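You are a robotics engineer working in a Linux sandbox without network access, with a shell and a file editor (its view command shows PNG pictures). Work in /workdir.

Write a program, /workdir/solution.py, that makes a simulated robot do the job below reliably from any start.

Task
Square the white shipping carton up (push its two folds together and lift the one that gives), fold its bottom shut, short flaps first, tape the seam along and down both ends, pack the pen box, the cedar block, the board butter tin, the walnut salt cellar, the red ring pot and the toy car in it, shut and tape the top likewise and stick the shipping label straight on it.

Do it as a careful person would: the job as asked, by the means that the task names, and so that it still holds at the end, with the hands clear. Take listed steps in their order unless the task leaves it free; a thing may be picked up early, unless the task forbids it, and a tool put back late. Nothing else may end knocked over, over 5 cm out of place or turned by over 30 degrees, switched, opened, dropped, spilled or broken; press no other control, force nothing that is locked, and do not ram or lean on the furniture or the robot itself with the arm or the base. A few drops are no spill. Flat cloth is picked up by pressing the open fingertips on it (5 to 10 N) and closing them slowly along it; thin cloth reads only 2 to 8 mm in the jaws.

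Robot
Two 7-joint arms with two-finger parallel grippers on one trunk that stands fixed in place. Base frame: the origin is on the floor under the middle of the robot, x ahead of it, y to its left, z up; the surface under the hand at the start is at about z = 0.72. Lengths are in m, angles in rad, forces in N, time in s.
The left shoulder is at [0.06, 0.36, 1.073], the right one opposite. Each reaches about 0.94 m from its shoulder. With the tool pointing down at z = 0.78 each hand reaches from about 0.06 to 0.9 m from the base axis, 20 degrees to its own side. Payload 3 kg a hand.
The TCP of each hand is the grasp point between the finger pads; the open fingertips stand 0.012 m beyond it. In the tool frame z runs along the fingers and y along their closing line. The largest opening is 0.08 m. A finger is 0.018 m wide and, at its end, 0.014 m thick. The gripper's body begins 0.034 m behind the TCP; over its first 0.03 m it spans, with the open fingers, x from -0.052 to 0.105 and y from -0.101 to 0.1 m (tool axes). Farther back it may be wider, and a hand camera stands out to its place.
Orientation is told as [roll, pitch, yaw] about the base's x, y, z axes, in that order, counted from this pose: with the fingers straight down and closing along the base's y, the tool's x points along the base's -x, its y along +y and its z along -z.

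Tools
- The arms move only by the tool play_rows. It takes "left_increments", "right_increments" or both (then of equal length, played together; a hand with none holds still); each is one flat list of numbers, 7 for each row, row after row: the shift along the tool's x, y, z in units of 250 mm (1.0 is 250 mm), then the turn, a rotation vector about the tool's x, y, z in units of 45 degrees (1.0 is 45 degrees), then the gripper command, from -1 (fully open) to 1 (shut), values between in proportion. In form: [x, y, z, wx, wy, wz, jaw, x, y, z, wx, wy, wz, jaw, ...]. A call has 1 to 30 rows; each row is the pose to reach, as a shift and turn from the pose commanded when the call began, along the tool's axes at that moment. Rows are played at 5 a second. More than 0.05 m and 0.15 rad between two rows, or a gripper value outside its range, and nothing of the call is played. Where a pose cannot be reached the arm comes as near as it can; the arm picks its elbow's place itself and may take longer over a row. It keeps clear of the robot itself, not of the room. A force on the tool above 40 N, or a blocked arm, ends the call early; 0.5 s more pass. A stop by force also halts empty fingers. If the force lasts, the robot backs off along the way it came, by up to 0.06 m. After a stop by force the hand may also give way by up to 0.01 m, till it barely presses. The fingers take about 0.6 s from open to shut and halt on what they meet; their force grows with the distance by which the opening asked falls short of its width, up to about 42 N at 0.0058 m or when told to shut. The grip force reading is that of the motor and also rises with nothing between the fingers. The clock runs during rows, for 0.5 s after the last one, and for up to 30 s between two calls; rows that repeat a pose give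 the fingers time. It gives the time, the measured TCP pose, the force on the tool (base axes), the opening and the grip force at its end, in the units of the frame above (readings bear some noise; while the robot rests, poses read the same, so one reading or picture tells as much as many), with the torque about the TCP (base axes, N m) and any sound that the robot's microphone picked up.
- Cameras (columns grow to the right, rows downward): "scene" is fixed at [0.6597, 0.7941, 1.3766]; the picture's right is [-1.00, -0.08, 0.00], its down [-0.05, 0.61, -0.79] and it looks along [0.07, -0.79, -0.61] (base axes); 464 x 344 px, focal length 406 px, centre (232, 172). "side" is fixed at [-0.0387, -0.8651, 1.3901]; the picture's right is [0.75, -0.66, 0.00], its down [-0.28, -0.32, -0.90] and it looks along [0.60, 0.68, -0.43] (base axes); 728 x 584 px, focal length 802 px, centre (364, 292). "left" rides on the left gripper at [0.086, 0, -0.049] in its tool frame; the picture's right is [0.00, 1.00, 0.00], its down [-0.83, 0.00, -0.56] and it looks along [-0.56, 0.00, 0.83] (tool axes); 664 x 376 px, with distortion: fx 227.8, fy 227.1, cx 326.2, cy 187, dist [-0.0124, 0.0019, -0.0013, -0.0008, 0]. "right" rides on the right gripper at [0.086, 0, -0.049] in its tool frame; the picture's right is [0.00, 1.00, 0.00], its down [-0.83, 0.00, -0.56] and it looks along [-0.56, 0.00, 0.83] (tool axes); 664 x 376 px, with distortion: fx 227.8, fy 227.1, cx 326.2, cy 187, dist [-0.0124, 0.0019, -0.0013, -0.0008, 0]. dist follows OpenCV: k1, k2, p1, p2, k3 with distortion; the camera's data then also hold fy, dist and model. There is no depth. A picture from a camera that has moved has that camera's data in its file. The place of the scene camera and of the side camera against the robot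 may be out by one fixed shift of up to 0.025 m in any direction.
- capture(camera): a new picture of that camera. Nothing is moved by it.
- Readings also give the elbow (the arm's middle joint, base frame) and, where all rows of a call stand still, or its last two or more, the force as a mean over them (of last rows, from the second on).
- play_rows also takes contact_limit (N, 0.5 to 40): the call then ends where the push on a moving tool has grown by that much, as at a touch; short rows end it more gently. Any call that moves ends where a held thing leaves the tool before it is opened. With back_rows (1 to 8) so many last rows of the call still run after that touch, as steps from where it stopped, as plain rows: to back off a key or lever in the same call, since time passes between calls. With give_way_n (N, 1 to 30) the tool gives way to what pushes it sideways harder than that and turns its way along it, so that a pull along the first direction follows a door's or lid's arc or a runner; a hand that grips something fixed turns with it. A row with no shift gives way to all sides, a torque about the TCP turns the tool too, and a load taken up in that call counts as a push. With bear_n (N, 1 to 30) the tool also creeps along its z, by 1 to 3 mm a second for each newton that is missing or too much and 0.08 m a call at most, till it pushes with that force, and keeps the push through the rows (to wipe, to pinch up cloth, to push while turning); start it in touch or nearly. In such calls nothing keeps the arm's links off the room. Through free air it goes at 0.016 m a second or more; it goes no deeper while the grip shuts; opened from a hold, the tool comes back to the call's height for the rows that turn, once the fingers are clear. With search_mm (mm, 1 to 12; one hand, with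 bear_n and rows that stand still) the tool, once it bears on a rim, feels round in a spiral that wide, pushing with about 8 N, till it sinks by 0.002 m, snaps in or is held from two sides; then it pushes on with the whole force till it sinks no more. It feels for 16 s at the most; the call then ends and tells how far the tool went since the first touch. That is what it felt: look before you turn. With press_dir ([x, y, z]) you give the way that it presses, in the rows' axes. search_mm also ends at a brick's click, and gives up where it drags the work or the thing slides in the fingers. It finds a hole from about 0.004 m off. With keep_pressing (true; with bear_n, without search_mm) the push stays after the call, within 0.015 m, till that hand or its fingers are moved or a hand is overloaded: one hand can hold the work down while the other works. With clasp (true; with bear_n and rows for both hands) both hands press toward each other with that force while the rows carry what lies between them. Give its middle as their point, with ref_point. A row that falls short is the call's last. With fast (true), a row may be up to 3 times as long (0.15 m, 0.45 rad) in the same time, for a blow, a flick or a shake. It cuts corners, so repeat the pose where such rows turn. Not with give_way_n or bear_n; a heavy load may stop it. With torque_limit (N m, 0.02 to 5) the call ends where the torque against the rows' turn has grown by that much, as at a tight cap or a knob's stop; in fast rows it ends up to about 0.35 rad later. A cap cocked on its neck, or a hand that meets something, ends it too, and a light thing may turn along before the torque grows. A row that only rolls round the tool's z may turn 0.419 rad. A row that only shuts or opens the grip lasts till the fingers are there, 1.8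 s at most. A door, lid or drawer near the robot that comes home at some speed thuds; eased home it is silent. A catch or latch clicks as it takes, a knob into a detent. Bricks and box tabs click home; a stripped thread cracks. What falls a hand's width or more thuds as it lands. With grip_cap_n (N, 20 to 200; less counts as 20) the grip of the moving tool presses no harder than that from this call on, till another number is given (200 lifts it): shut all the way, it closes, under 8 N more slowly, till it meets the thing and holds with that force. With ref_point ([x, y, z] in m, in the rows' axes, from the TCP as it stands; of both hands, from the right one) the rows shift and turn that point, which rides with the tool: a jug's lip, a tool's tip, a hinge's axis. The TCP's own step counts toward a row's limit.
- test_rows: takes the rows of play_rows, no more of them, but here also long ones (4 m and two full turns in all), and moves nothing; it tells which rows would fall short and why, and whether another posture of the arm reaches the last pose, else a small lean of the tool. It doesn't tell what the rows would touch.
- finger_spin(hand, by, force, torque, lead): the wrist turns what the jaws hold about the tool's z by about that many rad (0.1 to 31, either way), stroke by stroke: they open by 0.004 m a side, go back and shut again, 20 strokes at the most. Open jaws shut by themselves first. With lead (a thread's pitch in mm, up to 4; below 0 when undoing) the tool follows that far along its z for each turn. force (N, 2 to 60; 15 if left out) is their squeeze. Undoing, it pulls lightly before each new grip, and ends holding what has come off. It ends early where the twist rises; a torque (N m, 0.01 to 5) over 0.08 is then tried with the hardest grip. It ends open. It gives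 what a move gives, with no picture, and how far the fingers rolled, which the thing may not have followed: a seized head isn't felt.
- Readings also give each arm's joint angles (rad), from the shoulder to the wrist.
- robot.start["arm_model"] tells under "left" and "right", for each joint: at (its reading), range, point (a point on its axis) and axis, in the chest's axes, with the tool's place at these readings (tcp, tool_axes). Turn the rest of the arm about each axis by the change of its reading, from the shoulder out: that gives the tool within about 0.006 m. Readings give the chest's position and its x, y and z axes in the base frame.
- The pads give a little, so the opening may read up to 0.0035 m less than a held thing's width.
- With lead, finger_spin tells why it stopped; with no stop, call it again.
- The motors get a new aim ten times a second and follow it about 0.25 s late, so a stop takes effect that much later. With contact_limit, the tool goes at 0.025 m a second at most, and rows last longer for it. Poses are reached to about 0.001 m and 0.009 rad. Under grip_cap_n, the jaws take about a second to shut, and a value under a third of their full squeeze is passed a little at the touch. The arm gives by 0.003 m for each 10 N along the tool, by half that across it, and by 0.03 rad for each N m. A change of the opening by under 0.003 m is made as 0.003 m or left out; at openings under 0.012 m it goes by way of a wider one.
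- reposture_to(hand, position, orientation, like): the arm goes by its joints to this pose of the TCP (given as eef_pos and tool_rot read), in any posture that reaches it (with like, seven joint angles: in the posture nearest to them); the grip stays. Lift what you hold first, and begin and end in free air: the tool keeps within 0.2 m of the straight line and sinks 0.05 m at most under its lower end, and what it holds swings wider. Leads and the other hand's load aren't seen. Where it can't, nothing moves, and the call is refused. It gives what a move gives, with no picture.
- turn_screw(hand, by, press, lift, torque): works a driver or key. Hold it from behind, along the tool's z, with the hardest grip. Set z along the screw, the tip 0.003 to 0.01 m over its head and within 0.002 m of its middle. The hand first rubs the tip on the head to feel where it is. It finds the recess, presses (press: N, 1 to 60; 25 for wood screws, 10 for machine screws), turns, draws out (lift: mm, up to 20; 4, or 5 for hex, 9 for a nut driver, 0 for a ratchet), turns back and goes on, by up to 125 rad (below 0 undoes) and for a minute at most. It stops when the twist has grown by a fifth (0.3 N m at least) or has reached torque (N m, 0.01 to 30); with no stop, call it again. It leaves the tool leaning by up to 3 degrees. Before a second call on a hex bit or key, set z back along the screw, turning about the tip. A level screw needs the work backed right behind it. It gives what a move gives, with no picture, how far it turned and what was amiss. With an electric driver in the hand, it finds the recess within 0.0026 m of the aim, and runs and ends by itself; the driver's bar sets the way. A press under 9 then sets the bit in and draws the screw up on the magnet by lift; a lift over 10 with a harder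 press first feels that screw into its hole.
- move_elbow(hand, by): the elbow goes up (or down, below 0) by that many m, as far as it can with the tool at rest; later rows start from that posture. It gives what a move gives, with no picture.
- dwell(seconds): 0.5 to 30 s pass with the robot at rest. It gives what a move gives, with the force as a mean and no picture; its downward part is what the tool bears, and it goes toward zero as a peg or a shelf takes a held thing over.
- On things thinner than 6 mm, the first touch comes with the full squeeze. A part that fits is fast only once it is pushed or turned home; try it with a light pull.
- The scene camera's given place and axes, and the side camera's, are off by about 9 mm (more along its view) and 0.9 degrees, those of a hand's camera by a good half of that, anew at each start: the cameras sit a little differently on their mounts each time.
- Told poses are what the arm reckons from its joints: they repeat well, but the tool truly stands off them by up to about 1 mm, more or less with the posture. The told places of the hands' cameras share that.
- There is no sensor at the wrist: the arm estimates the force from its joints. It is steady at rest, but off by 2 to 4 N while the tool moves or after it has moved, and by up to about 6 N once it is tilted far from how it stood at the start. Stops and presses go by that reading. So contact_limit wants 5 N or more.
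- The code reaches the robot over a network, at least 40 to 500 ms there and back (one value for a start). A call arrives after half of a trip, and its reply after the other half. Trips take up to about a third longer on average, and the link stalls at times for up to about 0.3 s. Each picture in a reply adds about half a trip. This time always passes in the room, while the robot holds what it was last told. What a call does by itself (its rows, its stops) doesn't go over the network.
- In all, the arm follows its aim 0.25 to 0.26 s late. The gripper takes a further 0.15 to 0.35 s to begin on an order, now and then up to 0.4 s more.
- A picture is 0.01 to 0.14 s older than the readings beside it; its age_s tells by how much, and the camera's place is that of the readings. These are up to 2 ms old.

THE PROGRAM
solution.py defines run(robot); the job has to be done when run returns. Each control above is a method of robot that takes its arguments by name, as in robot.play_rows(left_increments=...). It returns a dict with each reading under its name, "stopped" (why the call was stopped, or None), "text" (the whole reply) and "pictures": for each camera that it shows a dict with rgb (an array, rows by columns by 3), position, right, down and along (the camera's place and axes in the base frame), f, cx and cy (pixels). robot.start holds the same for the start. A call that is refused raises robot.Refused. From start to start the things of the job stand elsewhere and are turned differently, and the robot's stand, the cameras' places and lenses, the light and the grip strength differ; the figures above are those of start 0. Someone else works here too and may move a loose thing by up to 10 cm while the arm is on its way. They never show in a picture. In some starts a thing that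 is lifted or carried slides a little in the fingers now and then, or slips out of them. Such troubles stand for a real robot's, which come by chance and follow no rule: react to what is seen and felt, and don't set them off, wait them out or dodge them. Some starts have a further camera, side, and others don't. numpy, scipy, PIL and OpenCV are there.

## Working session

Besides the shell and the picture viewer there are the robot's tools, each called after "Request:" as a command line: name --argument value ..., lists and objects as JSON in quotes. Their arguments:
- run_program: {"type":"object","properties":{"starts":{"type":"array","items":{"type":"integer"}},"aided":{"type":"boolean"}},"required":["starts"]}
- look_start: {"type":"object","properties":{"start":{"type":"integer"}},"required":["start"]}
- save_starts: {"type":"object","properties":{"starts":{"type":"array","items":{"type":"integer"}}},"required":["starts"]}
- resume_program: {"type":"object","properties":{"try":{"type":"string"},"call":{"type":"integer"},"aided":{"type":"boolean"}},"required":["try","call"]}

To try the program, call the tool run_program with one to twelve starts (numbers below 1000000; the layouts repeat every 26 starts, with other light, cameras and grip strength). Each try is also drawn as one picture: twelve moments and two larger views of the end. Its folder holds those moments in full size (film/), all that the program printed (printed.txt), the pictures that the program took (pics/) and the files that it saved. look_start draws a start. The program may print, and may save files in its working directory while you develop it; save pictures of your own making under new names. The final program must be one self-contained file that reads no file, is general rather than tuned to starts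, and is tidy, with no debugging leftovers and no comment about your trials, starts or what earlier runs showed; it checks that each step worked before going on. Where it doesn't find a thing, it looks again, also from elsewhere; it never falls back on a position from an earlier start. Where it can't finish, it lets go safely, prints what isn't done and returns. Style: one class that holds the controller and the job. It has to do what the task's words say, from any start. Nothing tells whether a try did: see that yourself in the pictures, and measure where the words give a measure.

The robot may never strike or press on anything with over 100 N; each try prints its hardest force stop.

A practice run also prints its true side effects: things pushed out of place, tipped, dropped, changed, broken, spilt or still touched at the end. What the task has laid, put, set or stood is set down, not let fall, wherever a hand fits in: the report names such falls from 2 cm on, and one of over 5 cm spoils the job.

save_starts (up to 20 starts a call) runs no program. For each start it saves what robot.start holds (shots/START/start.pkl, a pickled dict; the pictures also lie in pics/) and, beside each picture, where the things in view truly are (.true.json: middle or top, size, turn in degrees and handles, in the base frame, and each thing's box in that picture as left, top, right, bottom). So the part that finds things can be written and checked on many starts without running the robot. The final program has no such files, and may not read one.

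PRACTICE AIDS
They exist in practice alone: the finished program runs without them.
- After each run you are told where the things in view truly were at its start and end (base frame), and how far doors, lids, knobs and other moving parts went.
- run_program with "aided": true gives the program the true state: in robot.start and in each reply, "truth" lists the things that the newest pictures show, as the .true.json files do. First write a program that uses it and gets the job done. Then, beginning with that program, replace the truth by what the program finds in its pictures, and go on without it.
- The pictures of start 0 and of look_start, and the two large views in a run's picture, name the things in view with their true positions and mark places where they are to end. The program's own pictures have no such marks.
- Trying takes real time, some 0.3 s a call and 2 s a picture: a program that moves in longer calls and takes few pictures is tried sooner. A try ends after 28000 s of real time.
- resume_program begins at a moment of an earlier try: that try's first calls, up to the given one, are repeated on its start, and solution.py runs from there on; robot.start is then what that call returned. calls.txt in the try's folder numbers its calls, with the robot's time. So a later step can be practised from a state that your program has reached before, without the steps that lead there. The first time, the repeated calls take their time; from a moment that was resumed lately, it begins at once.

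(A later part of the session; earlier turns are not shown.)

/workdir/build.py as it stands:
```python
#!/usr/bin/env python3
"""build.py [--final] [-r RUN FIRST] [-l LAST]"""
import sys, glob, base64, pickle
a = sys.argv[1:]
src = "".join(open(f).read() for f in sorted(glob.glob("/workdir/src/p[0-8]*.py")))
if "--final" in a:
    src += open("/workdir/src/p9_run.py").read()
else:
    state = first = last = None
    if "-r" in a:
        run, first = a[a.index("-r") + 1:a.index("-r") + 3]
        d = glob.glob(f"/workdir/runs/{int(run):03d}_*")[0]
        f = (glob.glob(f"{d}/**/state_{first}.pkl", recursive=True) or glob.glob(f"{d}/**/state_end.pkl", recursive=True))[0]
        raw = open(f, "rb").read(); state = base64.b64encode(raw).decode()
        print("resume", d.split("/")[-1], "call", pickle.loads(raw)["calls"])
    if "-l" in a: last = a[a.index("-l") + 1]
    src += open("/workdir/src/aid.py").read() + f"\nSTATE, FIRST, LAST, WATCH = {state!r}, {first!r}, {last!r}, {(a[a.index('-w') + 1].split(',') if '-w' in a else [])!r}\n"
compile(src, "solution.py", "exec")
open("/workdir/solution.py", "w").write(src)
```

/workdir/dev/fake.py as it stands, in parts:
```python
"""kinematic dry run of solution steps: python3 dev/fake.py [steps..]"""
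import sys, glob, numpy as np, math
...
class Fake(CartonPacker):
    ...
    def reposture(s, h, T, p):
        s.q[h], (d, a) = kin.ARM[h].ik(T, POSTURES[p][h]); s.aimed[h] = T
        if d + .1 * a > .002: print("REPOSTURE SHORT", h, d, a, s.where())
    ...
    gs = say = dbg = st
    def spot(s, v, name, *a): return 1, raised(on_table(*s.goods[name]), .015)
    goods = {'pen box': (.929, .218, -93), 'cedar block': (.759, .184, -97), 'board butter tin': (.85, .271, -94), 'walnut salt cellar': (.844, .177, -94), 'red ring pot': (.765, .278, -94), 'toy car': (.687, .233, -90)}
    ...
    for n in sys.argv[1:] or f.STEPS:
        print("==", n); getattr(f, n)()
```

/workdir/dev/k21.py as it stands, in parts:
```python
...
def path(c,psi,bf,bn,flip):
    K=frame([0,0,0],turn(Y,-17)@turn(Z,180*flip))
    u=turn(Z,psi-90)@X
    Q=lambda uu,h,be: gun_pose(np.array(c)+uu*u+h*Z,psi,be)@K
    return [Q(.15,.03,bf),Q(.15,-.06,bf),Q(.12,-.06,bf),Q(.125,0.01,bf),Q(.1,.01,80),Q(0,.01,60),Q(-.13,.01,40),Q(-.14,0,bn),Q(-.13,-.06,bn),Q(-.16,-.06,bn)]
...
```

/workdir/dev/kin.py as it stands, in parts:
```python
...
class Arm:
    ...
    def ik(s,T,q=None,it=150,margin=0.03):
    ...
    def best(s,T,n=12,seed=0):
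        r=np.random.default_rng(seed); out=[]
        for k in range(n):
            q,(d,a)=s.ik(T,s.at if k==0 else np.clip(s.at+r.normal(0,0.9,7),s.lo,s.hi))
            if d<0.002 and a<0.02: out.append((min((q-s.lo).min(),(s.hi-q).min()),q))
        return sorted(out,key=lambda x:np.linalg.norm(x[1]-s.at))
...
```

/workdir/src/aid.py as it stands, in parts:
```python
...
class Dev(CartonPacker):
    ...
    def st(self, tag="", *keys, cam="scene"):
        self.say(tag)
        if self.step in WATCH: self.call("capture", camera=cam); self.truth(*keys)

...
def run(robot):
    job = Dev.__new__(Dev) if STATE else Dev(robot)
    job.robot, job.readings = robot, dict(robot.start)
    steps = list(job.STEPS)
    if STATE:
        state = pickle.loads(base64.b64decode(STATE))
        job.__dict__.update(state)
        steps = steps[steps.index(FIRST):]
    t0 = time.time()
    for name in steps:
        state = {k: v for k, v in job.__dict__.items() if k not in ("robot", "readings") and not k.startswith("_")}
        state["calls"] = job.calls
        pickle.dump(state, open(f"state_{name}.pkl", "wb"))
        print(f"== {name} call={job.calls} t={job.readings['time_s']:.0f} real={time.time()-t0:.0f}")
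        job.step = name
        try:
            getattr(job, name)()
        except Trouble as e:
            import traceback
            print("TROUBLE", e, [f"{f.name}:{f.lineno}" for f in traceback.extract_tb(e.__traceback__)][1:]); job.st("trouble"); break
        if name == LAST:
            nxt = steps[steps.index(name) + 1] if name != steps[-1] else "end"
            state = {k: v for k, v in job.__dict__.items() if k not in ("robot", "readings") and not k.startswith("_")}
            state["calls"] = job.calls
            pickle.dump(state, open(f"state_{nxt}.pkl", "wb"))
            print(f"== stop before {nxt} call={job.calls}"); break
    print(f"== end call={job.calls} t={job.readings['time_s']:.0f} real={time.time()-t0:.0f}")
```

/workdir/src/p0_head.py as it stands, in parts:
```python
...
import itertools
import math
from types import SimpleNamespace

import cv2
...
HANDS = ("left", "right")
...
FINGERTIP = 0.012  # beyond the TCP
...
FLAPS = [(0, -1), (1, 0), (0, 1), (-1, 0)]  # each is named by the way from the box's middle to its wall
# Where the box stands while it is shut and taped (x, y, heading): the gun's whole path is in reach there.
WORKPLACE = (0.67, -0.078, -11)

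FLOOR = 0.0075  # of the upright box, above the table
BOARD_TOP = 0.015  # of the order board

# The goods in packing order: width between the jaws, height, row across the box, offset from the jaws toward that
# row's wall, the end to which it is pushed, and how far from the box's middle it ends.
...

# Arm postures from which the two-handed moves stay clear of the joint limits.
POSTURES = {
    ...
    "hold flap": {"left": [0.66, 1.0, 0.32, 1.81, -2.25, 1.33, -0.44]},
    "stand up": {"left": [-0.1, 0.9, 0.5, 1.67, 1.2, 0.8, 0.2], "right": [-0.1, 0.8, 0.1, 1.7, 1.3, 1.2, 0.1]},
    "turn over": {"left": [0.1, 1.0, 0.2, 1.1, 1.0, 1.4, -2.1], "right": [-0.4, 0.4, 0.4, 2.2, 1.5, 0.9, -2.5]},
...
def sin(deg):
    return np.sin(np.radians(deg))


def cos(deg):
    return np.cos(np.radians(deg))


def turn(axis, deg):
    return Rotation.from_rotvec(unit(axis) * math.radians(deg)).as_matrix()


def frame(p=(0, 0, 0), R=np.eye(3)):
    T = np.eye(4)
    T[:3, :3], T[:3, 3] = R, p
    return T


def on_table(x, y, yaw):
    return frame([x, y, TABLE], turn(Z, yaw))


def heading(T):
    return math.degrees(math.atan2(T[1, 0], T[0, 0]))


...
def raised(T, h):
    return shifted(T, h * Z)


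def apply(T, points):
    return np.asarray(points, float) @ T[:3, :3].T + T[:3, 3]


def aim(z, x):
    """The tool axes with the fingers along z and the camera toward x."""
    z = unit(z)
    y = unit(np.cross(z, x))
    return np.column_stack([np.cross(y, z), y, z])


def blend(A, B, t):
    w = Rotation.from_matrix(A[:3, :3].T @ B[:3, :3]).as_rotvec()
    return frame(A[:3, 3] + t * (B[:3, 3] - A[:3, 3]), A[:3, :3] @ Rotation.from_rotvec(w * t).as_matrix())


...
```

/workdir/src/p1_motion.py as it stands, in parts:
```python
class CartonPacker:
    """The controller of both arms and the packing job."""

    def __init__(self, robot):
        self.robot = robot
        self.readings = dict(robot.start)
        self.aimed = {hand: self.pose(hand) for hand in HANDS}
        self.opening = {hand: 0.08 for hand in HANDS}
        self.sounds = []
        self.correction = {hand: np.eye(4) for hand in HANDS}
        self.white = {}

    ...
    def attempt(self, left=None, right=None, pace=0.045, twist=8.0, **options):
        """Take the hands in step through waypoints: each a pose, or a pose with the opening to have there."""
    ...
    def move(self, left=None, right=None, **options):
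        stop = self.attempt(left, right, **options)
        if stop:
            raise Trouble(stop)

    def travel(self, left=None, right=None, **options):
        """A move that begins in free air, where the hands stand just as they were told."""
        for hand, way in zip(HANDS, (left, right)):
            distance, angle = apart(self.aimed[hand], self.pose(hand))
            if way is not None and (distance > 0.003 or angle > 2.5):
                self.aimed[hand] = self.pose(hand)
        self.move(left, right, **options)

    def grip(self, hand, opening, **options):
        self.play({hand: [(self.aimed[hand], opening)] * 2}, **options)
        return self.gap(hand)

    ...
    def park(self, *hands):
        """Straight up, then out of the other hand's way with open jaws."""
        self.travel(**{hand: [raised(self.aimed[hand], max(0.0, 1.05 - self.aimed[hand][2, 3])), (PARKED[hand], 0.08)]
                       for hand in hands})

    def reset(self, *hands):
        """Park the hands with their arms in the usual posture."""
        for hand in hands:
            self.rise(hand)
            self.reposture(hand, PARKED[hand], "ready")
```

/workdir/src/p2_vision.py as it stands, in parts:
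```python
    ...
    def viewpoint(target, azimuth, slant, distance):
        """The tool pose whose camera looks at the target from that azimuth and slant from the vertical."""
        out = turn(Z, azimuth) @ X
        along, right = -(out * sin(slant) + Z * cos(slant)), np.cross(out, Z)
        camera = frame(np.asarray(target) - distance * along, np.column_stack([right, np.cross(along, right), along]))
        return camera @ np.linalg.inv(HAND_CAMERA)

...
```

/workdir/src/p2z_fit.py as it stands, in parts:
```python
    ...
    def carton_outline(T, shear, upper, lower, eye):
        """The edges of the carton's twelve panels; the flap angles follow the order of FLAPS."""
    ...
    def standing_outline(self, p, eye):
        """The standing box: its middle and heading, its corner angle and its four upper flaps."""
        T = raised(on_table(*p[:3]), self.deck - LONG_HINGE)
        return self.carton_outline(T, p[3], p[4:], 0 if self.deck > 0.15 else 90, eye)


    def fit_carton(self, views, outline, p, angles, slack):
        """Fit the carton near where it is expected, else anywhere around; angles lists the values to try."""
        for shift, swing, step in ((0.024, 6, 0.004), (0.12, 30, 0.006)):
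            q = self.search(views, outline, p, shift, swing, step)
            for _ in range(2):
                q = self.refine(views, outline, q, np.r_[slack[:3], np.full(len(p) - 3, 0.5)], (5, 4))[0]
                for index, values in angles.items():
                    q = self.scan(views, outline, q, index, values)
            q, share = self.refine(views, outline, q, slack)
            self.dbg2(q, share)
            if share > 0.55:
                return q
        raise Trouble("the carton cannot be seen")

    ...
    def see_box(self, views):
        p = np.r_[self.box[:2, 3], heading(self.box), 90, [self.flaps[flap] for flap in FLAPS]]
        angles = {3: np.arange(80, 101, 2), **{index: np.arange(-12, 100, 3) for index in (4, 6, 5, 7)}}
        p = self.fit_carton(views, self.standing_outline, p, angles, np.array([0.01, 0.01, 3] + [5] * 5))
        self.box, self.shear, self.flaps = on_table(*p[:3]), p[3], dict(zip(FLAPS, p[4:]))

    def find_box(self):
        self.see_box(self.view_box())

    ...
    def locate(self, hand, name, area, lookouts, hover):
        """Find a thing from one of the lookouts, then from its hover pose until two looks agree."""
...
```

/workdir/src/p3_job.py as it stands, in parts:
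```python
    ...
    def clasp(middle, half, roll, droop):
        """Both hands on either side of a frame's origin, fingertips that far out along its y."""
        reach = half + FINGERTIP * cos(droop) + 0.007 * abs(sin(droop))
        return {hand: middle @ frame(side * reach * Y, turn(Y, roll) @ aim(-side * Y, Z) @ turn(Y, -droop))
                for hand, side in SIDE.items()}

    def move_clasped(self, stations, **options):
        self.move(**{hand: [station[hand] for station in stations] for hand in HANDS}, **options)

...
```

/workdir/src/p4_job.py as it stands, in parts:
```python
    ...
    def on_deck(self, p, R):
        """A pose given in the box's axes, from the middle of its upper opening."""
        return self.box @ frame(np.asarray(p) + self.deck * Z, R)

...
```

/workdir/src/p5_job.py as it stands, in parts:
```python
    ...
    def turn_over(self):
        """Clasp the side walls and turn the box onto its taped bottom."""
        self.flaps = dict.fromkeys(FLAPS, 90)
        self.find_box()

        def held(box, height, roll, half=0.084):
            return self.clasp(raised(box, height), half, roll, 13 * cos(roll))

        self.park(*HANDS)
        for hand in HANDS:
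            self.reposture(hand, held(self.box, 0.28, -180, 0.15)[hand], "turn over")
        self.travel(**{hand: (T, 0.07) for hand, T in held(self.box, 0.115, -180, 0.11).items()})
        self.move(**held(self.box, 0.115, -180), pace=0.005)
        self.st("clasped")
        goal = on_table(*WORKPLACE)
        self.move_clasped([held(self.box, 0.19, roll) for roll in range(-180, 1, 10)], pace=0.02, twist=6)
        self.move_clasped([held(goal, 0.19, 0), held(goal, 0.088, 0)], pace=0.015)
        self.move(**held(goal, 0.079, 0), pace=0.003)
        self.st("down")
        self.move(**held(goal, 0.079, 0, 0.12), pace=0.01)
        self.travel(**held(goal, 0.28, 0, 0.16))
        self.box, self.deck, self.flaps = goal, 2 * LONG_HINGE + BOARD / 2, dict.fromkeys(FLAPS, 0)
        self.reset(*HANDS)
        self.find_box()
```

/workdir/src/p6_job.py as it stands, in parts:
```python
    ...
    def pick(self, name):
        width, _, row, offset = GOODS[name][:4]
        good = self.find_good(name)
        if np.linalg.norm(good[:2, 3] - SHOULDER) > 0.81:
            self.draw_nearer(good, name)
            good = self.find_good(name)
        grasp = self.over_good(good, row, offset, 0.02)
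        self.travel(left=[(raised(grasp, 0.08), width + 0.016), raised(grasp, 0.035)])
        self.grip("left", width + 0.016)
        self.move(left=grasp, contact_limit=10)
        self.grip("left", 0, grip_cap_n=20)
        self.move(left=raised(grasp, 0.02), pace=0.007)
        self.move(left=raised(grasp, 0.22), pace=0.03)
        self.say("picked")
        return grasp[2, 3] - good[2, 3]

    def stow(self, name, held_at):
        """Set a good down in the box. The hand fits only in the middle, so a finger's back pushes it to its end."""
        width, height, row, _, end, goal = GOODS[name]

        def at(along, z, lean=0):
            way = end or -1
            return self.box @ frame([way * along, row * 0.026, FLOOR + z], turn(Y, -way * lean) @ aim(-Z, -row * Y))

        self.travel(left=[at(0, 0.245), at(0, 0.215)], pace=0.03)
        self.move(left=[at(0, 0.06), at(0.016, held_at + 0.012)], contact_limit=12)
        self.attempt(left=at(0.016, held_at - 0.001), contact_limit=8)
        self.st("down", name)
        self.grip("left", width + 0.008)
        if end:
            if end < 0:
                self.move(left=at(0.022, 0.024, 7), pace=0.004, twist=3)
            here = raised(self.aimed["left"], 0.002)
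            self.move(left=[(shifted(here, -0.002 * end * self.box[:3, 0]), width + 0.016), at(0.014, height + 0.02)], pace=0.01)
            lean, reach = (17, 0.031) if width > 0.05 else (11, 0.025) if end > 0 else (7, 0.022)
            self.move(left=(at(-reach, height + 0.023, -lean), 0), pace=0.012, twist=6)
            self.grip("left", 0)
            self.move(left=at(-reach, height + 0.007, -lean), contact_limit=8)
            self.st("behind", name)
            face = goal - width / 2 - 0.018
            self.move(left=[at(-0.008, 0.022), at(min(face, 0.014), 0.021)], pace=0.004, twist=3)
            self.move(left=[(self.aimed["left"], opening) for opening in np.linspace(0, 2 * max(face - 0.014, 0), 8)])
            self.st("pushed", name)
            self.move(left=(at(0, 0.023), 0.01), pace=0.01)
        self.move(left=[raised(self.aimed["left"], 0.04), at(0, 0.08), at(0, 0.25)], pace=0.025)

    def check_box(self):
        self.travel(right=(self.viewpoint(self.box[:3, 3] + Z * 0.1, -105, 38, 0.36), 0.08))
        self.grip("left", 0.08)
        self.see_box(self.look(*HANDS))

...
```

```bash
cd /workdir; python3 - <<'E'
import re
p='src/p0_head.py'; s=open(p).read()
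a=s.index('# The goods in packing order'); b=s.index('# Arm postures from which')
s=s[:a]+'''# The goods in packing order. Width between the jaws and height; the row across the box and the offset from the jaws
# toward that row's wall; then places along the seam: where the jaws set it down and where they get behind it, each
# with the hand's lean, and where it is pushed to.
Good = namedtuple("Good", "width height row offset down behind goal")
GOODS = {
    "toy car": Good(0.041, 0.032, 1, 0.006, (-0.027, -14), (0.016, 0), -0.093),
    "red ring pot": Good(0.042, 0.032, -1, 0.002, (-0.027, -14), (0.016, 0), -0.091),
    "board butter tin": Good(0.054, 0.026, 1, 0.004, (0.021, 6), (-0.03, -16), 0.088),
    "walnut salt cellar": Good(0.055, 0.035, -1, 0.004, (0.021, 6), (-0.03, -16), 0.088),
    "cedar block": Good(0.042, 0.022, 1, 0.008, (-0.022, -7), (0.019, 3), -0.046),
    "pen box": Good(0.04, 0.024, -1, -0.026, (0.008, 0), None, 0.008),
}

'''+s[b:]
s=s.replace("import math\n","import math\nfrom collections import namedtuple\n")
s=s.replace('''FLOOR = 0.0075''','''LABEL_PLACE = (0.67, 0.0, 0)  # there the box leaves room for the hand at the label feeder

FLOOR = 0.0075''').replace("WORKPLACE = (0.67, -0.078, -11)\n\n","WORKPLACE = (0.67, -0.078, -11)\n")
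open(p,'w').write(s)

p='src/p6_job.py'; s=open(p).read()
a=s.index('    def stow(self'); b=s.index('    def check_box')
s=s[:a]+'''    def stow(self, name, held_at):
        """Set a good down in the box. The hand fits only in the middle, so a finger's back pushes it to its end."""
        good = GOODS[name]

        def at(z, along=0.0, lean=0.0):
            return self.box @ frame([along, good.row * 0.026, FLOOR + z], turn(Y, -lean) @ aim(-Z, -good.row * Y))

        along, lean = good.down
        self.travel(left=[at(0.225), at(0.205)], pace=0.03)
        tilted = held_at * cos(lean) + good.width / 2 * abs(sin(lean))
        self.move(left=[at(0.075), at(tilted + 0.014, along, lean)], contact_limit=12)
        self.attempt(left=at(tilted - 0.001, along, lean), contact_limit=8)
        self.st("down", name)
        self.grip("left", good.width + 0.008)
        if good.behind:
            end = np.sign(good.goal)
            self.move(left=[(raised(self.aimed["left"], 0.003), good.width + 0.016), at(good.height + 0.022, 0.014 * end)],
                      pace=0.008, twist=4)
            self.move(left=(at(good.height + 0.023, *good.behind), 0), pace=0.012, twist=6)
            self.grip("left", 0)
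            self.move(left=at(good.height + 0.007, *good.behind), contact_limit=8)
            self.st("behind", name)
            face = abs(good.goal) - good.width / 2 - 0.018
            self.move(left=[at(0.022, -0.008 * end), at(0.021, min(face, 0.014) * end)], pace=0.004, twist=3)
            self.move(left=[(self.aimed["left"], opening) for opening in np.linspace(0, 2 * max(face - 0.014, 0), 8)])
            self.st("pushed", name)
            self.move(left=(at(0.023), 0.01), pace=0.01)
        self.move(left=[raised(self.aimed["left"], 0.04), at(0.08), at(0.25)], pace=0.025)

'''+s[b:]
s=s.replace("self.move(left=raised(grasp, 0.22), pace=0.03)","self.move(left=raised(grasp, 0.198), pace=0.03)")
s=s[:s.index('    STEPS = ')]
open(p,'w').write(s)

open('src/p7_job.py','w').write('''    def shift_box(self, goal):
        """Clasp the side walls of the upright box and slide it over the table."""
        def held(box, height, half):
            return self.clasp(raised(box, height), half, 0, 13)

        self.park(*HANDS)
        for hand in HANDS:
            self.reposture(hand, held(self.box, 0.28, 0.16)[hand], "slide")
        self.travel(**{hand: (T, 0.07) for hand, T in held(self.box, 0.082, 0.115).items()})
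        self.move(**held(self.box, 0.082, 0.084), pace=0.005)
        self.move_clasped([held(blend(self.box, goal, t), 0.082, 0.084) for t in np.linspace(0, 1, 5)], pace=0.01, twist=3)
        self.move(**held(goal, 0.082, 0.115), pace=0.01)
        self.travel(**held(goal, 0.28, 0.16))
        self.box = goal
        self.reset(*HANDS)
        self.find_box()

    def make_room(self):
        self.flaps = dict.fromkeys(FLAPS, 90)
        self.find_box()
        self.shift_box(on_table(*LABEL_PLACE))

    # ------------------------------------------------------------------ the label

    @staticmethod
    def at_label(edge, back, up, pitch):
        """The right hand behind a label's edge, with one finger above the other."""
        return edge @ frame([-back, 0, up], aim([cos(pitch), 0, -sin(pitch)], -Y))

    def take_label(self):
        """Pinch the label's overhanging edge and draw it off its feeder."""
        self.park(*HANDS)
        lookouts = [self.viewpoint([0.93, -0.3, 0.79], azimuth, 40, 0.3) for azimuth in (180, -140)]
        feeder = self.locate("right", "shipping label", on_table(0.93, -0.3, -90), lookouts,
                             lambda T: self.viewpoint(T[:3, 3] + 0.075 * Z, heading(T) - 90, 38, 0.21))
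        edge = feeder @ frame([0, -0.05, 0.08], turn(Z, 90))
        self.reposture("right", self.at_label(edge, 0.08, 0.14, 30), "label")
        self.travel(right=(self.at_label(edge, 0.035, 0, 30), 0.034))
        self.grip("right", 0.034)
        self.move(right=self.at_label(edge, 0, 0, 30), contact_limit=8)
        self.st("at", "label")
        self.move(right=(self.at_label(edge, 0, 0.002, 30), 0.012))
        self.grip("right", 0, grip_cap_n=20)
        self.st("pinched", "label")
        self.move(right=self.at_label(edge, 0.014, 0.013, 30), pace=0.005)
        self.move(right=[self.at_label(edge, 0.054, 0.053, 30), self.at_label(edge, 0.12, 0.16, 40)], pace=0.012)
        self.st("taken", "label")

    def at_wiper(self, along, across, height):
        """The shut left fingertips, leaning in from beyond the label so that they slide on it."""
        R = turn(Z, -50) @ turn(X, -35) @ aim(-Z, Y)
        return self.on_deck([along, across, height] - FINGERTIP * R[:, 2] + 0.005 * Z, R)

    def stick_label(self):
        """Lay the label along the left flap; the left hand pins it while the right slips out, then wipes it down."""
        across = 0.042
        edge = self.on_deck([-0.045, across, 0.002], np.eye(3))
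        self.travel([(self.at_wiper(0.1, 0.16, 0.16), 0), self.at_wiper(0.08, 0.12, 0.08)], self.at_label(edge, 0, 0.13, 40), pace=0.025)
        self.move(right=[self.at_label(edge, -0.01, 0.075, 40), self.at_label(edge, 0, 0.04, 46),
                         self.at_label(edge, 0, 0.026, 52)], pace=0.005)
        self.st("laid", "label")
        self.move(left=[self.at_wiper(0.04, across + 0.02, 0.03), self.at_wiper(0.04, across, 0.012)], pace=0.015)
        self.move(left=self.at_wiper(0.04, across, -0.004), pace=0.003)
        self.st("pinned", "label")
        self.grip("right", 0.016)
        self.move(right=self.at_label(edge, 0.035, 0.028, 52), pace=0.003)
        self.st("out", "label")
        self.travel(right=self.at_label(edge, 0.1, 0.16, 45))
        self.move(left=self.at_wiper(-0.052, across, -0.004), pace=0.008)
        for offset in (0, -0.016, 0.016, -0.031, 0.031):
            for end in (1, -1)[:1 + (offset != 0)]:
                self.move(left=[raised(self.aimed["left"], 0.014), self.at_wiper(0, across + offset, 0.01)], pace=0.02)
                self.move(left=self.at_wiper(0, across + offset, -0.004), pace=0.004)
                self.move(left=self.at_wiper(0.052 * end, across + offset, -0.004), pace=0.008)
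        self.st("wiped", "label")
        self.reset(*HANDS)
        self.find_box()
        self.st("done", "label")

    STEPS = ["calibrate", "push_folds", "break_creases", "stand_up", "fold_short_flaps", "turn_box", "fold_long_flaps",
             "straddle", "take_gun", "run_tape", "return_gun", "turn_over", "pack", "fold_short_flaps2", "fold_long_flaps2",
             "straddle2", "take_gun2", "run_tape2", "return_gun2", "make_room", "take_label", "stick_label"]
''')
s=open('src/aid.py').read()
s=s.replace("getattr(job, name)()",'getattr(job, name.rstrip("2"))()')
open('src/aid.py','w').write(s)
s=open('dev/fake.py').read()
s=s.replace("getattr(f, n)()",'getattr(f, n.rstrip("2"))()')
s=s.replace("    def spot(s, v, name, *a): return 1, raised(on_table(*s.goods[name]), .015)","    label = (.924, -.32, -90)\n    def spot(s, v, name, *a): return (1, on_table(*s.label)) if 'label' in name else (1, raised(on_table(*s.goods[name]), .015))")
open('dev/fake.py','w').write(s)
E
cat > /tmp/f.py <<'E'
import sys; sys.path.insert(0,'/workdir/dev')
from fake import *
f=Fake(); f.box=on_table(*WORKPLACE); f.deck=.1038
for h in HANDS:
    T=f.clasp(raised(f.box,.082),.084,0,13)[h]
    print(h,[(round(m,2),q.round(2).tolist()) for m,q in kin.ARM[h].best(T,24)][:6])
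E
python3 /tmp/f.py
```

```text
left [(np.float64(0.57), [-0.15, 1.15, 0.55, 1.41, 1.01, 1.08, 0.8]), (np.float64(0.57), [-0.16, 1.16, 0.57, 1.41, 0.99, 1.07, 0.8]), (np.float64(0.61), [-0.07, 1.12, 0.43, 1.4, 1.12, 1.14, 0.77]), (np.float64(0.63), [-0.02, 1.1, 0.37, 1.4, 1.17, 1.17, 0.75]), (np.float64(0.53), [-0.22, 1.2, 0.65, 1.42, 0.9, 1.02, 0.83]), (np.float64(0.53), [-0.22, 1.2, 0.66, 1.42, 0.9, 1.02, 0.83])]
right [(np.float64(0.91), [-0.27, 0.82, 0.32, 1.92, 1.51, 1.09, 0.44]), (np.float64(0.9), [-0.29, 0.83, 0.35, 1.92, 1.5, 1.07, 0.45]), (np.float64(0.91), [-0.26, 0.82, 0.31, 1.92, 1.52, 1.1, 0.44]), (np.float64(0.92), [-0.24, 0.81, 0.3, 1.92, 1.53, 1.1, 0.44]), (np.float64(0.92), [-0.24, 0.81, 0.29, 1.92, 1.53, 1.11, 0.44]), (np.float64(0.94), [-0.1, 0.79, 0.14, 1.92, 1.6, 1.2, 0.44])]
```

```bash
cd /workdir; sed -i 's/"stand up"/"clasp"/; s/"slide"/"clasp"/' src/p*.py; python3 dev/fake.py 2>&1 | cut -c1-170 | sed -n '/== pack/,$p'
```

```text
== pack
== fold_short_flaps2
== fold_long_flaps2
== straddle2
== take_gun2
== run_tape2
== return_gun2
== make_room
== take_label
SHORT right 0.005 [ 0.884 -0.32   0.918] [ 0.05  1.23 -0.01  0.51  0.01  1.33  0.05] ['take_label:1010', 'locate:601']
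SHORT right 0.005 [ 0.884 -0.32   0.918] [ 0.05  1.23 -0.01  0.51  0.    1.33  0.05] ['take_label:1010', 'locate:603', 'look:302']
== stick_label
SHORT left 0.023 [0.775 0.164 0.999] [ 0.02  1.22  0.49  0.39  0.03  1.92 -2.14] ['stick_label:1034']
SHORT left 0.003 [0.727 0.015 0.835] [ 0.24  1.44  0.44  0.39  0.09  1.64 -2.08] ['stick_label:1050']
SHORT left 0.187 [0.675 0.015 0.849] [ 0.42  1.7   0.37  0.13  0.18  2.06 -2.01] ['stick_label:1048']
SHORT left 0.177 [0.675 0.015 0.845] [ 0.41  1.7   0.33  0.13  0.22  2.04 -2.  ] ['stick_label:1049']
SHORT left 0.151 [0.668 0.015 0.835] [ 0.38  1.7   0.17  0.13  0.39  2.02 -1.97] ['stick_label:1050']
SHORT left 0.152 [0.675 0.077 0.849] [ 0.22  1.7  -0.09  0.13  0.67  2.11 -1.96] ['stick_label:1048']
SHORT left 0.148 [0.675 0.077 0.845] [ 0.22  1.7  -0.1   0.13  0.68  2.1  -1.97] ['stick_label:1049']
SHORT left 0.138 [0.683 0.077 0.835] [ 0.22  1.7  -0.13  0.13  0.69  2.05 -2.  ] ['stick_label:1050']
SHORT left 0.153 [0.693 0.077 0.849] [ 0.22  1.7  -0.14  0.13  0.69  2.04 -2.01] ['stick_label:1048']
SHORT left 0.149 [0.675 0.077 0.845] [ 0.21  1.7  -0.13  0.13  0.71  2.1  -1.96] ['stick_label:1049']
SHORT left 0.138 [0.668 0.077 0.835] [ 0.21  1.7  -0.14  0.13  0.72  2.1  -1.95] ['stick_label:1050']
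SHORT left 0.313 [0.623 0.077 1.05 ] [ 0.19  1.7  -0.07  0.13  0.97  2.51 -1.53] ['stick_label:1052', 'reset:268', 'rise:258']
```

```bash
cd /workdir; cat > /tmp/c.py <<'E'
import sys; sys.path.insert(0,'/workdir/dev')
from fake import *
BOX=[((-.032,.032),(-.102,.102),(-.105,-.034)),((.03,.106),(-.022,.022),(-.08,-.034)),((-.052,0),(-.05,.05),(-.1,-.034)),((-.05,.05),(-.05,.05),(-.2,-.1))]
def pts(T): return apply(T,np.concatenate([np.array(list(itertools.product(*[np.linspace(*r,7) for r in b]))) for b in BOX]))
def dist(P,T,boxes):
    L=apply(np.linalg.inv(T),P); d=9
    for b in boxes:
        b=np.array(b); e=np.maximum(b[:,0]-L,L-b[:,1]); d=min(d,(np.linalg.norm(np.maximum(e,0),axis=1)+np.minimum(e.max(1),0)).min())
    return d
f=Fake(); f.deck=.1038
CART=[((-.124,.124),(-.089,.089),(0,.106))]
for head in (0,10):
  f.box=on_table(.66,0,head)
  for pitch,h in ((52,.026),(46,.04),(42,.05)):
    edge=f.on_deck([-.047,.042,.002],np.eye(3)); Rr=f.at_label(edge,0,h,pitch)
    print('head',head,'pitch',pitch,'carton clear',round(dist(pts(Rr),f.box,CART),3))
    for az in (-15,-30,-45):
      out=[]
      for lean in (25,35,45,55):
        R=turn(Z,az)@turn(X,-lean)@aim(-Z,Y)
        T=f.on_deck([.04,.042,0]-FINGERTIP*R[:,2]+.005*Z,R)
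        q,(d,a)=kin.ARM['left'].ik(T)
        out.append(f"{lean}: {min(dist(pts(Rr),T,BOX),dist(pts(T),Rr,BOX))*1000:.0f}/{dist(pts(T),f.box,CART)*1000:.0f} q4={q[3]:.2f}{'!' if d>.002 else ''}")
      print('   az',az,' | '.join(out))
E
python3 /tmp/c.py
```

```text
head 0 pitch 52 carton clear 0.011
   az -15 25: -22/26 q4=1.55 | 35: -12/17 q4=1.54 | 45: -3/9 q4=1.51 | 55: 4/3 q4=1.46
   az -30 25: -11/20 q4=1.42 | 35: 1/10 q4=1.36 | 45: 13/4 q4=1.28 | 55: 22/-4 q4=1.18
   az -45 25: -7/11 q4=1.26 | 35: 10/1 q4=1.12 | 45: 25/-6 q4=0.94 | 55: 34/-13 q4=0.61
head 0 pitch 46 carton clear 0.017
   az -15 25: -16/26 q4=1.55 | 35: -5/17 q4=1.54 | 45: 6/9 q4=1.51 | 55: 15/3 q4=1.46
   az -30 25: -2/20 q4=1.42 | 35: 15/10 q4=1.36 | 45: 25/4 q4=1.28 | 55: 33/-4 q4=1.18
   az -45 25: 9/11 q4=1.26 | 35: 27/1 q4=1.12 | 45: 43/-6 q4=0.94 | 55: 52/-13 q4=0.61
head 0 pitch 42 carton clear 0.017
   az -15 25: -9/26 q4=1.55 | 35: 0/17 q4=1.54 | 45: 13/9 q4=1.51 | 55: 23/3 q4=1.46
   az -30 25: 8/20 q4=1.42 | 35: 22/10 q4=1.36 | 45: 32/4 q4=1.28 | 55: 40/-4 q4=1.18
   az -45 25: 20/11 q4=1.26 | 35: 39/1 q4=1.12 | 45: 52/-6 q4=0.94 | 55: 62/-13 q4=0.61
head 10 pitch 52 carton clear 0.011
   az -15 25: -22/26 q4=1.68 | 35: -12/17 q4=1.69 | 45: -3/9 q4=1.67 | 55: 4/3 q4=1.64
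   az -30 25: -11/20 q4=1.56 | 35: 1/10 q4=1.53 | 45: 13/4 q4=1.49 | 55: 22/-4 q4=1.43
   az -45 25: -7/11 q4=1.43 | 35: 10/1 q4=1.35 | 45: 25/-6 q4=1.25 | 55: 34/-13 q4=1.13
head 10 pitch 46 carton clear 0.017
   az -15 25: -16/26 q4=1.68 | 35: -5/17 q4=1.69 | 45: 6/9 q4=1.67 | 55: 15/3 q4=1.64
   az -30 25: -2/20 q4=1.56 | 35: 15/10 q4=1.53 | 45: 25/4 q4=1.49 | 55: 33/-4 q4=1.43
   az -45 25: 9/11 q4=1.43 | 35: 27/1 q4=1.35 | 45: 43/-6 q4=1.25 | 55: 52/-13 q4=1.13
head 10 pitch 42 carton clear 0.017
   az -15 25: -9/26 q4=1.68 | 35: 0/17 q4=1.69 | 45: 13/9 q4=1.67 | 55: 23/3 q4=1.64
   az -30 25: 8/20 q4=1.56 | 35: 22/10 q4=1.53 | 45: 32/4 q4=1.49 | 55: 40/-4 q4=1.43
   az -45 25: 20/11 q4=1.43 | 35: 39/1 q4=1.35 | 45: 52/-6 q4=1.25 | 55: 62/-13 q4=1.13
```

```bash
cd /workdir; python3 - <<'E'
p='src/p7_job.py'; s=open(p).read()
a=s.index('    def at_wiper'); b=s.index('    STEPS = ')
s=s[:a]+'''    def at_wiper(self, along, across, height, swing=-10, lean=26):
        """The shut left fingertips, leaning so that they slide on the box's top."""
        R = turn(Z, swing) @ turn(X, -lean) @ aim(-Z, Y)
        return self.on_deck([along, across, height] - FINGERTIP * R[:, 2] + 0.0045 * Z, R)

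    def stick_label(self):
        """Lay the label along the left flap; the left hand pins it while the right slips out, then wipes it down."""
        across = 0.042
        edge = self.on_deck([-0.045, across, 0.002], np.eye(3))

        def pin(along, aside, height):
            return self.at_wiper(along, across + aside, height, -32, 33)

        self.travel([(pin(0.06, 0.14, 0.15), 0), pin(0.06, 0.1, 0.06)], self.at_label(edge, 0, 0.14, 40), pace=0.025)
        self.move(right=[self.at_label(edge, -0.008, 0.075, 40), self.at_label(edge, 0, 0.037, 46)], pace=0.005)
        self.st("laid", "label")
        self.move(left=[pin(0.045, 0.02, 0.025), pin(0.042, 0, 0.01)], pace=0.015)
        self.move(left=pin(0.042, 0, -0.004), pace=0.003)
        self.st("pinned", "label")
        self.grip("right", 0.016)
        self.move(right=self.at_label(edge, 0.035, 0.04, 48), pace=0.003)
        self.st("out", "label")
        self.travel(right=self.at_label(edge, 0.1, 0.16, 45))
        self.move(left=[self.at_wiper(0.02, across, -0.004), self.at_wiper(-0.052, across, -0.004)], pace=0.008, twist=4)
        for offset in (0, -0.016, 0.016, -0.031, 0.031):
            for end in (1, -1)[:1 + (offset != 0)]:
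                self.move(left=[raised(self.aimed["left"], 0.014), self.at_wiper(0, across + offset, 0.01)], pace=0.02)
                self.move(left=self.at_wiper(0, across + offset, -0.004), pace=0.004)
                self.move(left=self.at_wiper(0.052 * end, across + offset, -0.004), pace=0.008)
        self.st("wiped", "label")
        self.reset(*HANDS)
        self.find_box()
        self.st("done", "label")

'''+s[b:]
s=s.replace("heading(T) - 90, 38, 0.21","heading(T) - 90, 50, 0.21").replace("azimuth, 40, 0.3)","azimuth, 50, 0.3)")
open(p,'w').write(s)
p='src/p0_head.py'; s=open(p).read()
s=s.replace("LABEL_PLACE = (0.67, 0.0, 0)","LABEL_PLACE = (0.67, 0.0, 4)")
open(p,'w').write(s)
p='src/p2z_fit.py'; s=open(p).read()
s=s.replace('''        p = self.fit_carton(views, self.standing_outline, p, angles, np.array([0.01, 0.01, 3] + [5] * 5))
        self.box, self.shear, self.flaps = on_table(*p[:3]), p[3], dict(zip(FLAPS, p[4:]))
''','''        if self.taped:
            p = self.fit_carton(views, lambda q, eye: self.standing_outline(np.r_[q, [90] * 5], eye), p[:3], {},
                                np.array([0.01, 0.01, 3]))
        else:
            p = self.fit_carton(views, self.standing_outline, p, angles, np.array([0.01, 0.01, 3] + [5] * 5))
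            self.shear, self.flaps = p[3], dict(zip(FLAPS, p[4:]))
        self.box = on_table(*p[:3])
''').replace("        return self.carton_outline(T, p[3], p[4:], 0 if self.deck > 0.15 else 90, eye)\n\n\n","        return self.carton_outline(T, p[3], p[4:], 0 if self.deck > 0.15 else 90, eye)\n\n")
s=s.replace("if share > 0.55:","if share > 0.45:")
open(p,'w').write(s)
s=open('src/p0_head.py').read()
s=s.replace("class CartonPacker:\n    \"\"\"The controller of both arms and the packing job.\"\"\"\n","class CartonPacker:\n    \"\"\"The controller of both arms and the packing job.\"\"\"\n    taped = False\n")
open('src/p0_head.py','w').write(s)
s=open('src/p5_job.py').read()
s=s.replace('''        self.flaps = dict.fromkeys(FLAPS, 90)
        self.find_box()
''','''        self.taped = True
        self.find_box()
''').replace('''dict.fromkeys(FLAPS, 0)
''','''dict.fromkeys(FLAPS, 0)
        self.taped = False
''')
open('src/p5_job.py','w').write(s)
s=open('src/p7_job.py').read()
s=s.replace("        self.flaps = dict.fromkeys(FLAPS, 90)\n","        self.taped = True\n")
open('src/p7_job.py','w').write(s)
E
cat > /tmp/f.py <<'E'
import sys; sys.path.insert(0,'/workdir/dev')
from fake import *
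for lab in [(.924,-.32,-90),(.952,-.303,-85),(.933,-.254,-111),(.949,-.26,-87)]:
    f=Fake(); f.verbose=True; f.label=lab; f.box=on_table(*WORKPLACE); f.deck=.1038; print(lab)
    f.make_room(); f.take_label(); f.stick_label()
E
python3 /tmp/f.py | cut -c1-170; python3 build.py -r 45 pack -w pack,take_label,stick_label
```

```text
(0.924, -0.32, -90)
(0.952, -0.303, -85)
(0.933, -0.254, -111)
(0.949, -0.26, -87)
resume 045_start1 call 172
```

Request:
resume_program --try "045_start1" --call 172 --aided true

```text
start 1: the program crashed; ended at 406 s after 32 calls; force stops 0; side effects: none; picture: runs/049_start1/film.png
truly, at the start (base frame, m): white shipping carton middle [0.728, -0.021, 0.722], turned -104.0 degrees; pen box middle [0.925, 0.225, 0.747], turned -89.0 degrees; white shipping carton inside top [0.685, -0.01, 0.808], turned -104.0 degrees; cedar block middle [0.758, 0.182, 0.746], turned -93.0 degrees; board butter tin middle [0.843, 0.273, 0.748], turned -90.0 degrees; walnut salt cellar middle [0.843, 0.179, 0.753], turned -90.0 degrees; red ring pot middle [0.758, 0.276, 0.752], turned -90.0 degrees; toy car middle [0.683, 0.227, 0.752], turned -86.0 degrees; shipping label middle [0.926, -0.286, 0.795], turned -102.0 degrees; white shipping carton back bottom flap middle [0.596, -0.162, 0.732], turned to 0.0 degrees (shut 90.0, open 0.0); white shipping carton right bottom flap middle [0.591, -0.197, 0.725], turned to -0.0 degrees (shut 90.0, open 0.0); white shipping carton back wall middle [0.687, -0.185, 0.732], turned to 178.0 degrees (shut 90.0, open 0.0); white shipping carton front bottom flap middle [0.637, 0.002, 0.722], turned to 0.0 degrees (shut 90.0, open 0.0); white shipping carton right wall middle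 [0.678, -0.22, 0.725], turned to 2.0 degrees (shut 90.0, open 0.0); white shipping carton left bottom flap middle [0.65, 0.036, 0.729], turned to 0.0 degrees (shut 90.0, open 0.0); order board middle [0.803, 0.226, 0.727], turned -90.0 degrees
truly, at the end (base frame, m): white shipping carton middle [0.65, -0.162, 0.772], turned 170.0 degrees; pen box middle [0.925, 0.225, 0.747], turned -89.0 degrees; white shipping carton inside top [0.666, -0.077, 0.728], turned 170.0 degrees; cedar block middle [0.758, 0.182, 0.746], turned -93.0 degrees; board butter tin middle [0.843, 0.273, 0.748], turned -90.0 degrees; walnut salt cellar middle [0.843, 0.179, 0.753], turned -90.0 degrees; red ring pot middle [0.758, 0.276, 0.752], turned -90.0 degrees; toy car middle [0.588, -0.029, 0.744], turned -102.0 degrees; shipping label middle [0.926, -0.286, 0.795], turned -102.0 degrees; white shipping carton back top flap middle [0.68, 0.008, 0.866], turned to 0.7 degrees (shut 90.0, open 0.0); white shipping carton front top flap middle [0.65, -0.162, 0.866], turned to 0.5 degrees (shut 90.0, open 0.0); white shipping carton left top flap middle [0.785, -0.099, 0.862], turned to 0.0 degrees (shut 90.0, open 0.0); white shipping carton right top flap middle [0.544, -0.055, 0.862], turned to -1.3 degrees (shut 90.0, open 0.0); white shipping carton back wall middle [0.681, 0.009, 0.772], turned to 90.3 degrees (shut 90.0, open 0.0); white shipping carton left wall middle [0.785, -0.099, 0.772], turned to 89.7 degrees (shut 90.0, open 0.0); white shipping carton right wall middle [0.545, -0.055, 0.772], turned to 89.7 degrees (shut 90.0, open 0.0)
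truly, parts that move: white shipping carton back bottom flap turns from 90 (shut) to 0 (open) degrees: 0 at the start, 0 to 0 on the way, 0 at the end; white shipping carton right bottom flap turns from 90 (shut) to 0 (open) degrees: -0 at the start, -0 to 89.9 on the way, 89.9 at the end; white shipping carton back wall turns from 90 (shut) to 0 (open) degrees: 178 at the start, 90.3 to 178 on the way, 90.3 at the end; white shipping carton front bottom flap turns from 90 (shut) to 0 (open) degrees: 0 at the start, 0 to 90.2 on the way, 90.2 at the end; white shipping carton right wall turns from 90 (shut) to 0 (open) degrees: 2 at the start, 2 to 89.7 on the way, 89.7 at the end; white shipping carton left bottom flap turns from 90 (shut) to 0 (open) degrees: 0 at the start, 0 to 89.9 on the way, 89.9 at the end; white shipping carton front top flap turns from 90 (shut) to 0 (open) degrees: 0.9 at the start, 0.5 to 0.9 on the way, 0.5 at the end; white shipping carton back top flap turns from 90 (shut) to 0 (open) degrees: 0.7 at the start, 0.7 to 0.7 on the way, 0.7 at the end
== pack call=172 t=355 real=0
   spot toy car 0.93 [0.6822 0.2261] -86.7 ([0.683, 0.227], -86.0)
[184 373s] picked | l [0.682,0.22,0.952] e0.9 F[0,0,1] g0.0260
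[187 385s] down | l [0.646,-0.047,0.751] e0.5 F[1,1,2] g0.0260
      T: car [-0.028, 0.033, 0.028] y-101.0 t14
[193 392s] behind | l [0.688,-0.055,0.767] e0.8 F[-1,2,3] g0.0000
      T: car [-0.029, 0.033, 0.024] y-101.0 t9
[196 397s] pushed | l [0.66,-0.05,0.749] e0.9 F[0,0,1] g0.0800
      T: car [-0.087, 0.034, 0.025] y-103.0 t1; rtf=-3
Traceback (most recent call last):
  File "solution.py", line 1192, in run
    getattr(job, name.rstrip("2"))()
    ~~~~~~~~~~~~~~~~~~~~~~~~~~~~~~^^
  File "solution.py", line 979, in pack
    self.check_box()
    ~~~~~~~~~~~~~~^^
  File "solution.py", line 974, in check_box
    self.see_box(self.look(*HANDS))
    ~~~~~~~~~~~~^^^^^^^^^^^^^^^^^^^
  File "solution.py", line 1171, in see_box
    super().see_box(views)
    ~~~~~~~~~~~~~~~^^^^^^^
  File "solution.py", line 499, in see_box
    if self.taped:
       ^^^^^^^^^^
AttributeError: 'Dev' object has no attribute 'taped'
```

```bash
cd /workdir; sed -i 's/^    """The controller of both arms and the packing job."""$/&\n    taped = False/' src/p*.py; grep -n "taped = False" src/p*.py; python3 build.py -r 45 pack -w pack,take_label,stick_label
```

```text
src/p1_motion.py:3:    taped = False
src/p5_job.py:88:        self.taped = False
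resume 045_start1 call 172
```

Request:
resume_program --try "045_start1" --call 172 --aided true

```text
start 1: the program ran to its end; ended at 648 s after 181 calls; force stops 0; side effects: none; picture: runs/050_start1/film.png
truly, at the start (base frame, m): white shipping carton middle [0.728, -0.021, 0.722], turned -104.0 degrees; pen box middle [0.925, 0.225, 0.747], turned -89.0 degrees; white shipping carton inside top [0.685, -0.01, 0.808], turned -104.0 degrees; cedar block middle [0.758, 0.182, 0.746], turned -93.0 degrees; board butter tin middle [0.843, 0.273, 0.748], turned -90.0 degrees; walnut salt cellar middle [0.843, 0.179, 0.753], turned -90.0 degrees; red ring pot middle [0.758, 0.276, 0.752], turned -90.0 degrees; toy car middle [0.683, 0.227, 0.752], turned -86.0 degrees; shipping label middle [0.926, -0.286, 0.795], turned -102.0 degrees; white shipping carton back bottom flap middle [0.596, -0.162, 0.732], turned to 0.0 degrees (shut 90.0, open 0.0); white shipping carton right bottom flap middle [0.591, -0.197, 0.725], turned to -0.0 degrees (shut 90.0, open 0.0); white shipping carton back wall middle [0.687, -0.185, 0.732], turned to 178.0 degrees (shut 90.0, open 0.0); white shipping carton front bottom flap middle [0.637, 0.002, 0.722], turned to 0.0 degrees (shut 90.0, open 0.0); white shipping carton right wall middle [0.678, -0.22, 0.725], turned to 2.0 degrees (shut 90.0, open 0.0); white shipping carton left bottom flap middle [0.65, 0.036, 0.729], turned to 0.0 degrees (shut 90.0, open 0.0); order board middle [0.803, 0.226, 0.727], turned -90.0 degrees
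truly, at the end (base frame, m): white shipping carton middle [0.65, -0.165, 0.772], turned 168.0 degrees; pen box middle [0.923, 0.224, 0.747], turned -90.0 degrees; cedar block middle [0.634, -0.036, 0.738], turned -103.0 degrees; board butter tin middle [0.752, -0.068, 0.74], turned -104.0 degrees; walnut salt cellar middle [0.748, -0.131, 0.746], turned -101.0 degrees; toy car middle [0.591, -0.026, 0.744], turned -108.0 degrees; shipping label middle [0.926, -0.286, 0.795], turned -102.0 degrees; order board middle [0.803, 0.226, 0.727], turned -90.0 degrees; white shipping carton front top flap middle [0.65, -0.165, 0.866], turned to -0.3 degrees (shut 90.0, open 0.0); carton leaflet middle [1.103, 0.227, 0.853], turned -93.0 degrees; white shipping carton right top flap middle [0.548, -0.054, 0.862], turned to -1.5 degrees (shut 90.0, open 0.0); white shipping carton left top flap middle [0.787, -0.105, 0.862], turned to -0.0 degrees (shut 90.0, open 0.0); white shipping carton back top flap middle [0.686, 0.005, 0.866], turned to 0.7 degrees (shut 90.0, open 0.0); white shipping carton back wall middle [0.686, 0.005, 0.772], turned to 90.3 degrees (shut 90.0, open 0.0); white shipping carton left wall middle [0.787, -0.105, 0.772], turned to 89.7 degrees (shut 90.0, open 0.0); white shipping carton back bottom flap middle [0.677, -0.037, 0.722], turned to 90.0 degrees (shut 90.0, open 0.0)
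truly, parts that move: white shipping carton back bottom flap turns from 90 (shut) to 0 (open) degrees: 0 at the start, 0 to 90.2 on the way, 90 at the end; white shipping carton right bottom flap turns from 90 (shut) to 0 (open) degrees: -0 at the start, -0 to 89.9 on the way, 89.8 at the end; white shipping carton back wall turns from 90 (shut) to 0 (open) degrees: 178 at the start, 90.3 to 178 on the way, 90.3 at the end; white shipping carton front bottom flap turns from 90 (shut) to 0 (open) degrees: 0 at the start, 0 to 90.2 on the way, 90 at the end; white shipping carton right wall turns from 90 (shut) to 0 (open) degrees: 2 at the start, 2 to 89.7 on the way, 89.7 at the end; white shipping carton left bottom flap turns from 90 (shut) to 0 (open) degrees: 0 at the start, 0 to 89.9 on the way, 89.8 at the end; white shipping carton front top flap turns from 90 (shut) to 0 (open) degrees: 0.9 at the start, -0.3 to 0.9 on the way, -0.3 at the end; white shipping carton back top flap turns from 90 (shut) to 0 (open) degrees: 0.7 at the start, 0.7 to 0.7 on the way, 0.7 at the end
0.035] y-101.0 t1
[257 498s] behind | l [0.639,-0.045,0.759] e2.6 F[-1,2,2] g0.0000
      T: tin [0.02, 0.028, 0.019] y-101.0 t5
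[260 504s] pushed | l [0.683,-0.053,0.749] e1.6 F[-2,2,-1] g0.0580
      T: tin [0.085, 0.027, 0.02] y-103.0 t0
   fit [ 0.6697 -0.0803] [-11.0, 90.3, 1.3, 0.5, 0.9, 1.1] 0.84
   true [ 0.67   -0.0795] -11 [0.4, -0.0, 0.7, 0.8]
   spot walnut salt cellar 0.84 [0.8413 0.1795] -90.0 ([0.843, 0.179], -90.0)
[280 532s] picked | l [0.839,0.184,0.953] e2.1 F[-1,2,0] g0.0564
   STOP 283 stopped in row 1 (left hand): the arm was blocked (forearm on something outside); the commanded pose is now the measured one 
[283 544s] down | l [0.689,-0.111,0.765] e0.0 F[-1,2,1] g0.0564
      T: cellar [0.025, -0.032, 0.043] y-101.0 t2
[289 552s] behind | l [0.634,-0.101,0.769] e1.7 F[-1,1,3] g0.0000
      T: cellar [0.022, -0.033, 0.024] y-101.0 t6
[292 559s] pushed | l [0.677,-0.11,0.749] e2.5 F[-3,2,0] g0.0570
      T: cellar [0.089, -0.033, 0.026] y-100.0 t0
   fit [ 0.669  -0.0785] [-12.0, 90.1, 0.9, 0.1, 1.3, -0.6] 0.86
   true [ 0.669 -0.079] -12 [0.4, -0.0, 0.7, -1.3]
   spot cedar block 0.58 [0.7572 0.181 ] -93.0 ([0.758, 0.182], -93.0)
[312 587s] picked | l [0.756,0.172,0.952] e1.7 F[0,2,1] g0.0415
[315 599s] down | l [0.652,-0.049,0.748] e1.8 F[0,2,2] g0.0415
      T: block [-0.025, 0.035, 0.02] y-102.0 t7
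[321 605s] behind | l [0.692,-0.058,0.755] e2.0 F[0,1,2] g0.0000
      T: block [-0.025, 0.035, 0.017] y-102.0 t6
[324 610s] pushed | l [0.667,-0.053,0.748] e1.4 F[0,1,0] g0.0000
      T: block [-0.043, 0.034, 0.018] y-103.0 t0
   fit [ 0.668  -0.0802] [-12.2, 90.1, 0.5, 0.5, 1.2, -1.2] 0.81
   true [ 0.668 -0.08 ] -12 [-0.3, -0.0, 0.7, -1.5]
   spot pen box 0.8 [0.9252 0.2192] -89.2 ([0.925, 0.225], -89.0)
[340 631s] pressing | l [0.872,0.218,0.762] e2.7 F[-2,3,5] g0.0800
      T: 
[342 636s] drawn | l [0.745,0.216,0.76] e1.2 F[0,1,0] g0.0800
      T: box [0.185, 0.351, 0.027] y-90.0 t0
   spot pen box 0.8 [0.9237 0.2176] -89.2 ([0.923, 0.224], -90.0)
   STOP 351 the left hand fell short by 0.067 m and 5 degrees {'left': [0.145, 1.368, 0.223, 0.485, -0.293, 1.089, -1.279]}
   TEST left hand would fall short: row 1 (row 1: the arm is stretched; short by 0.065 m and 0.087 rad; no clear posture reaches the last pose from here)
TROUBLE the left hand fell short by 0.067 m and 5 degrees ['pack:979', 'pick:934', 'travel:244', 'move:236']
[352 647s] trouble | l [0.891,0.192,0.849] e0.0 F[-2,2,0] g0.0561
      T: 
== end call=353 t=647 real=298
```

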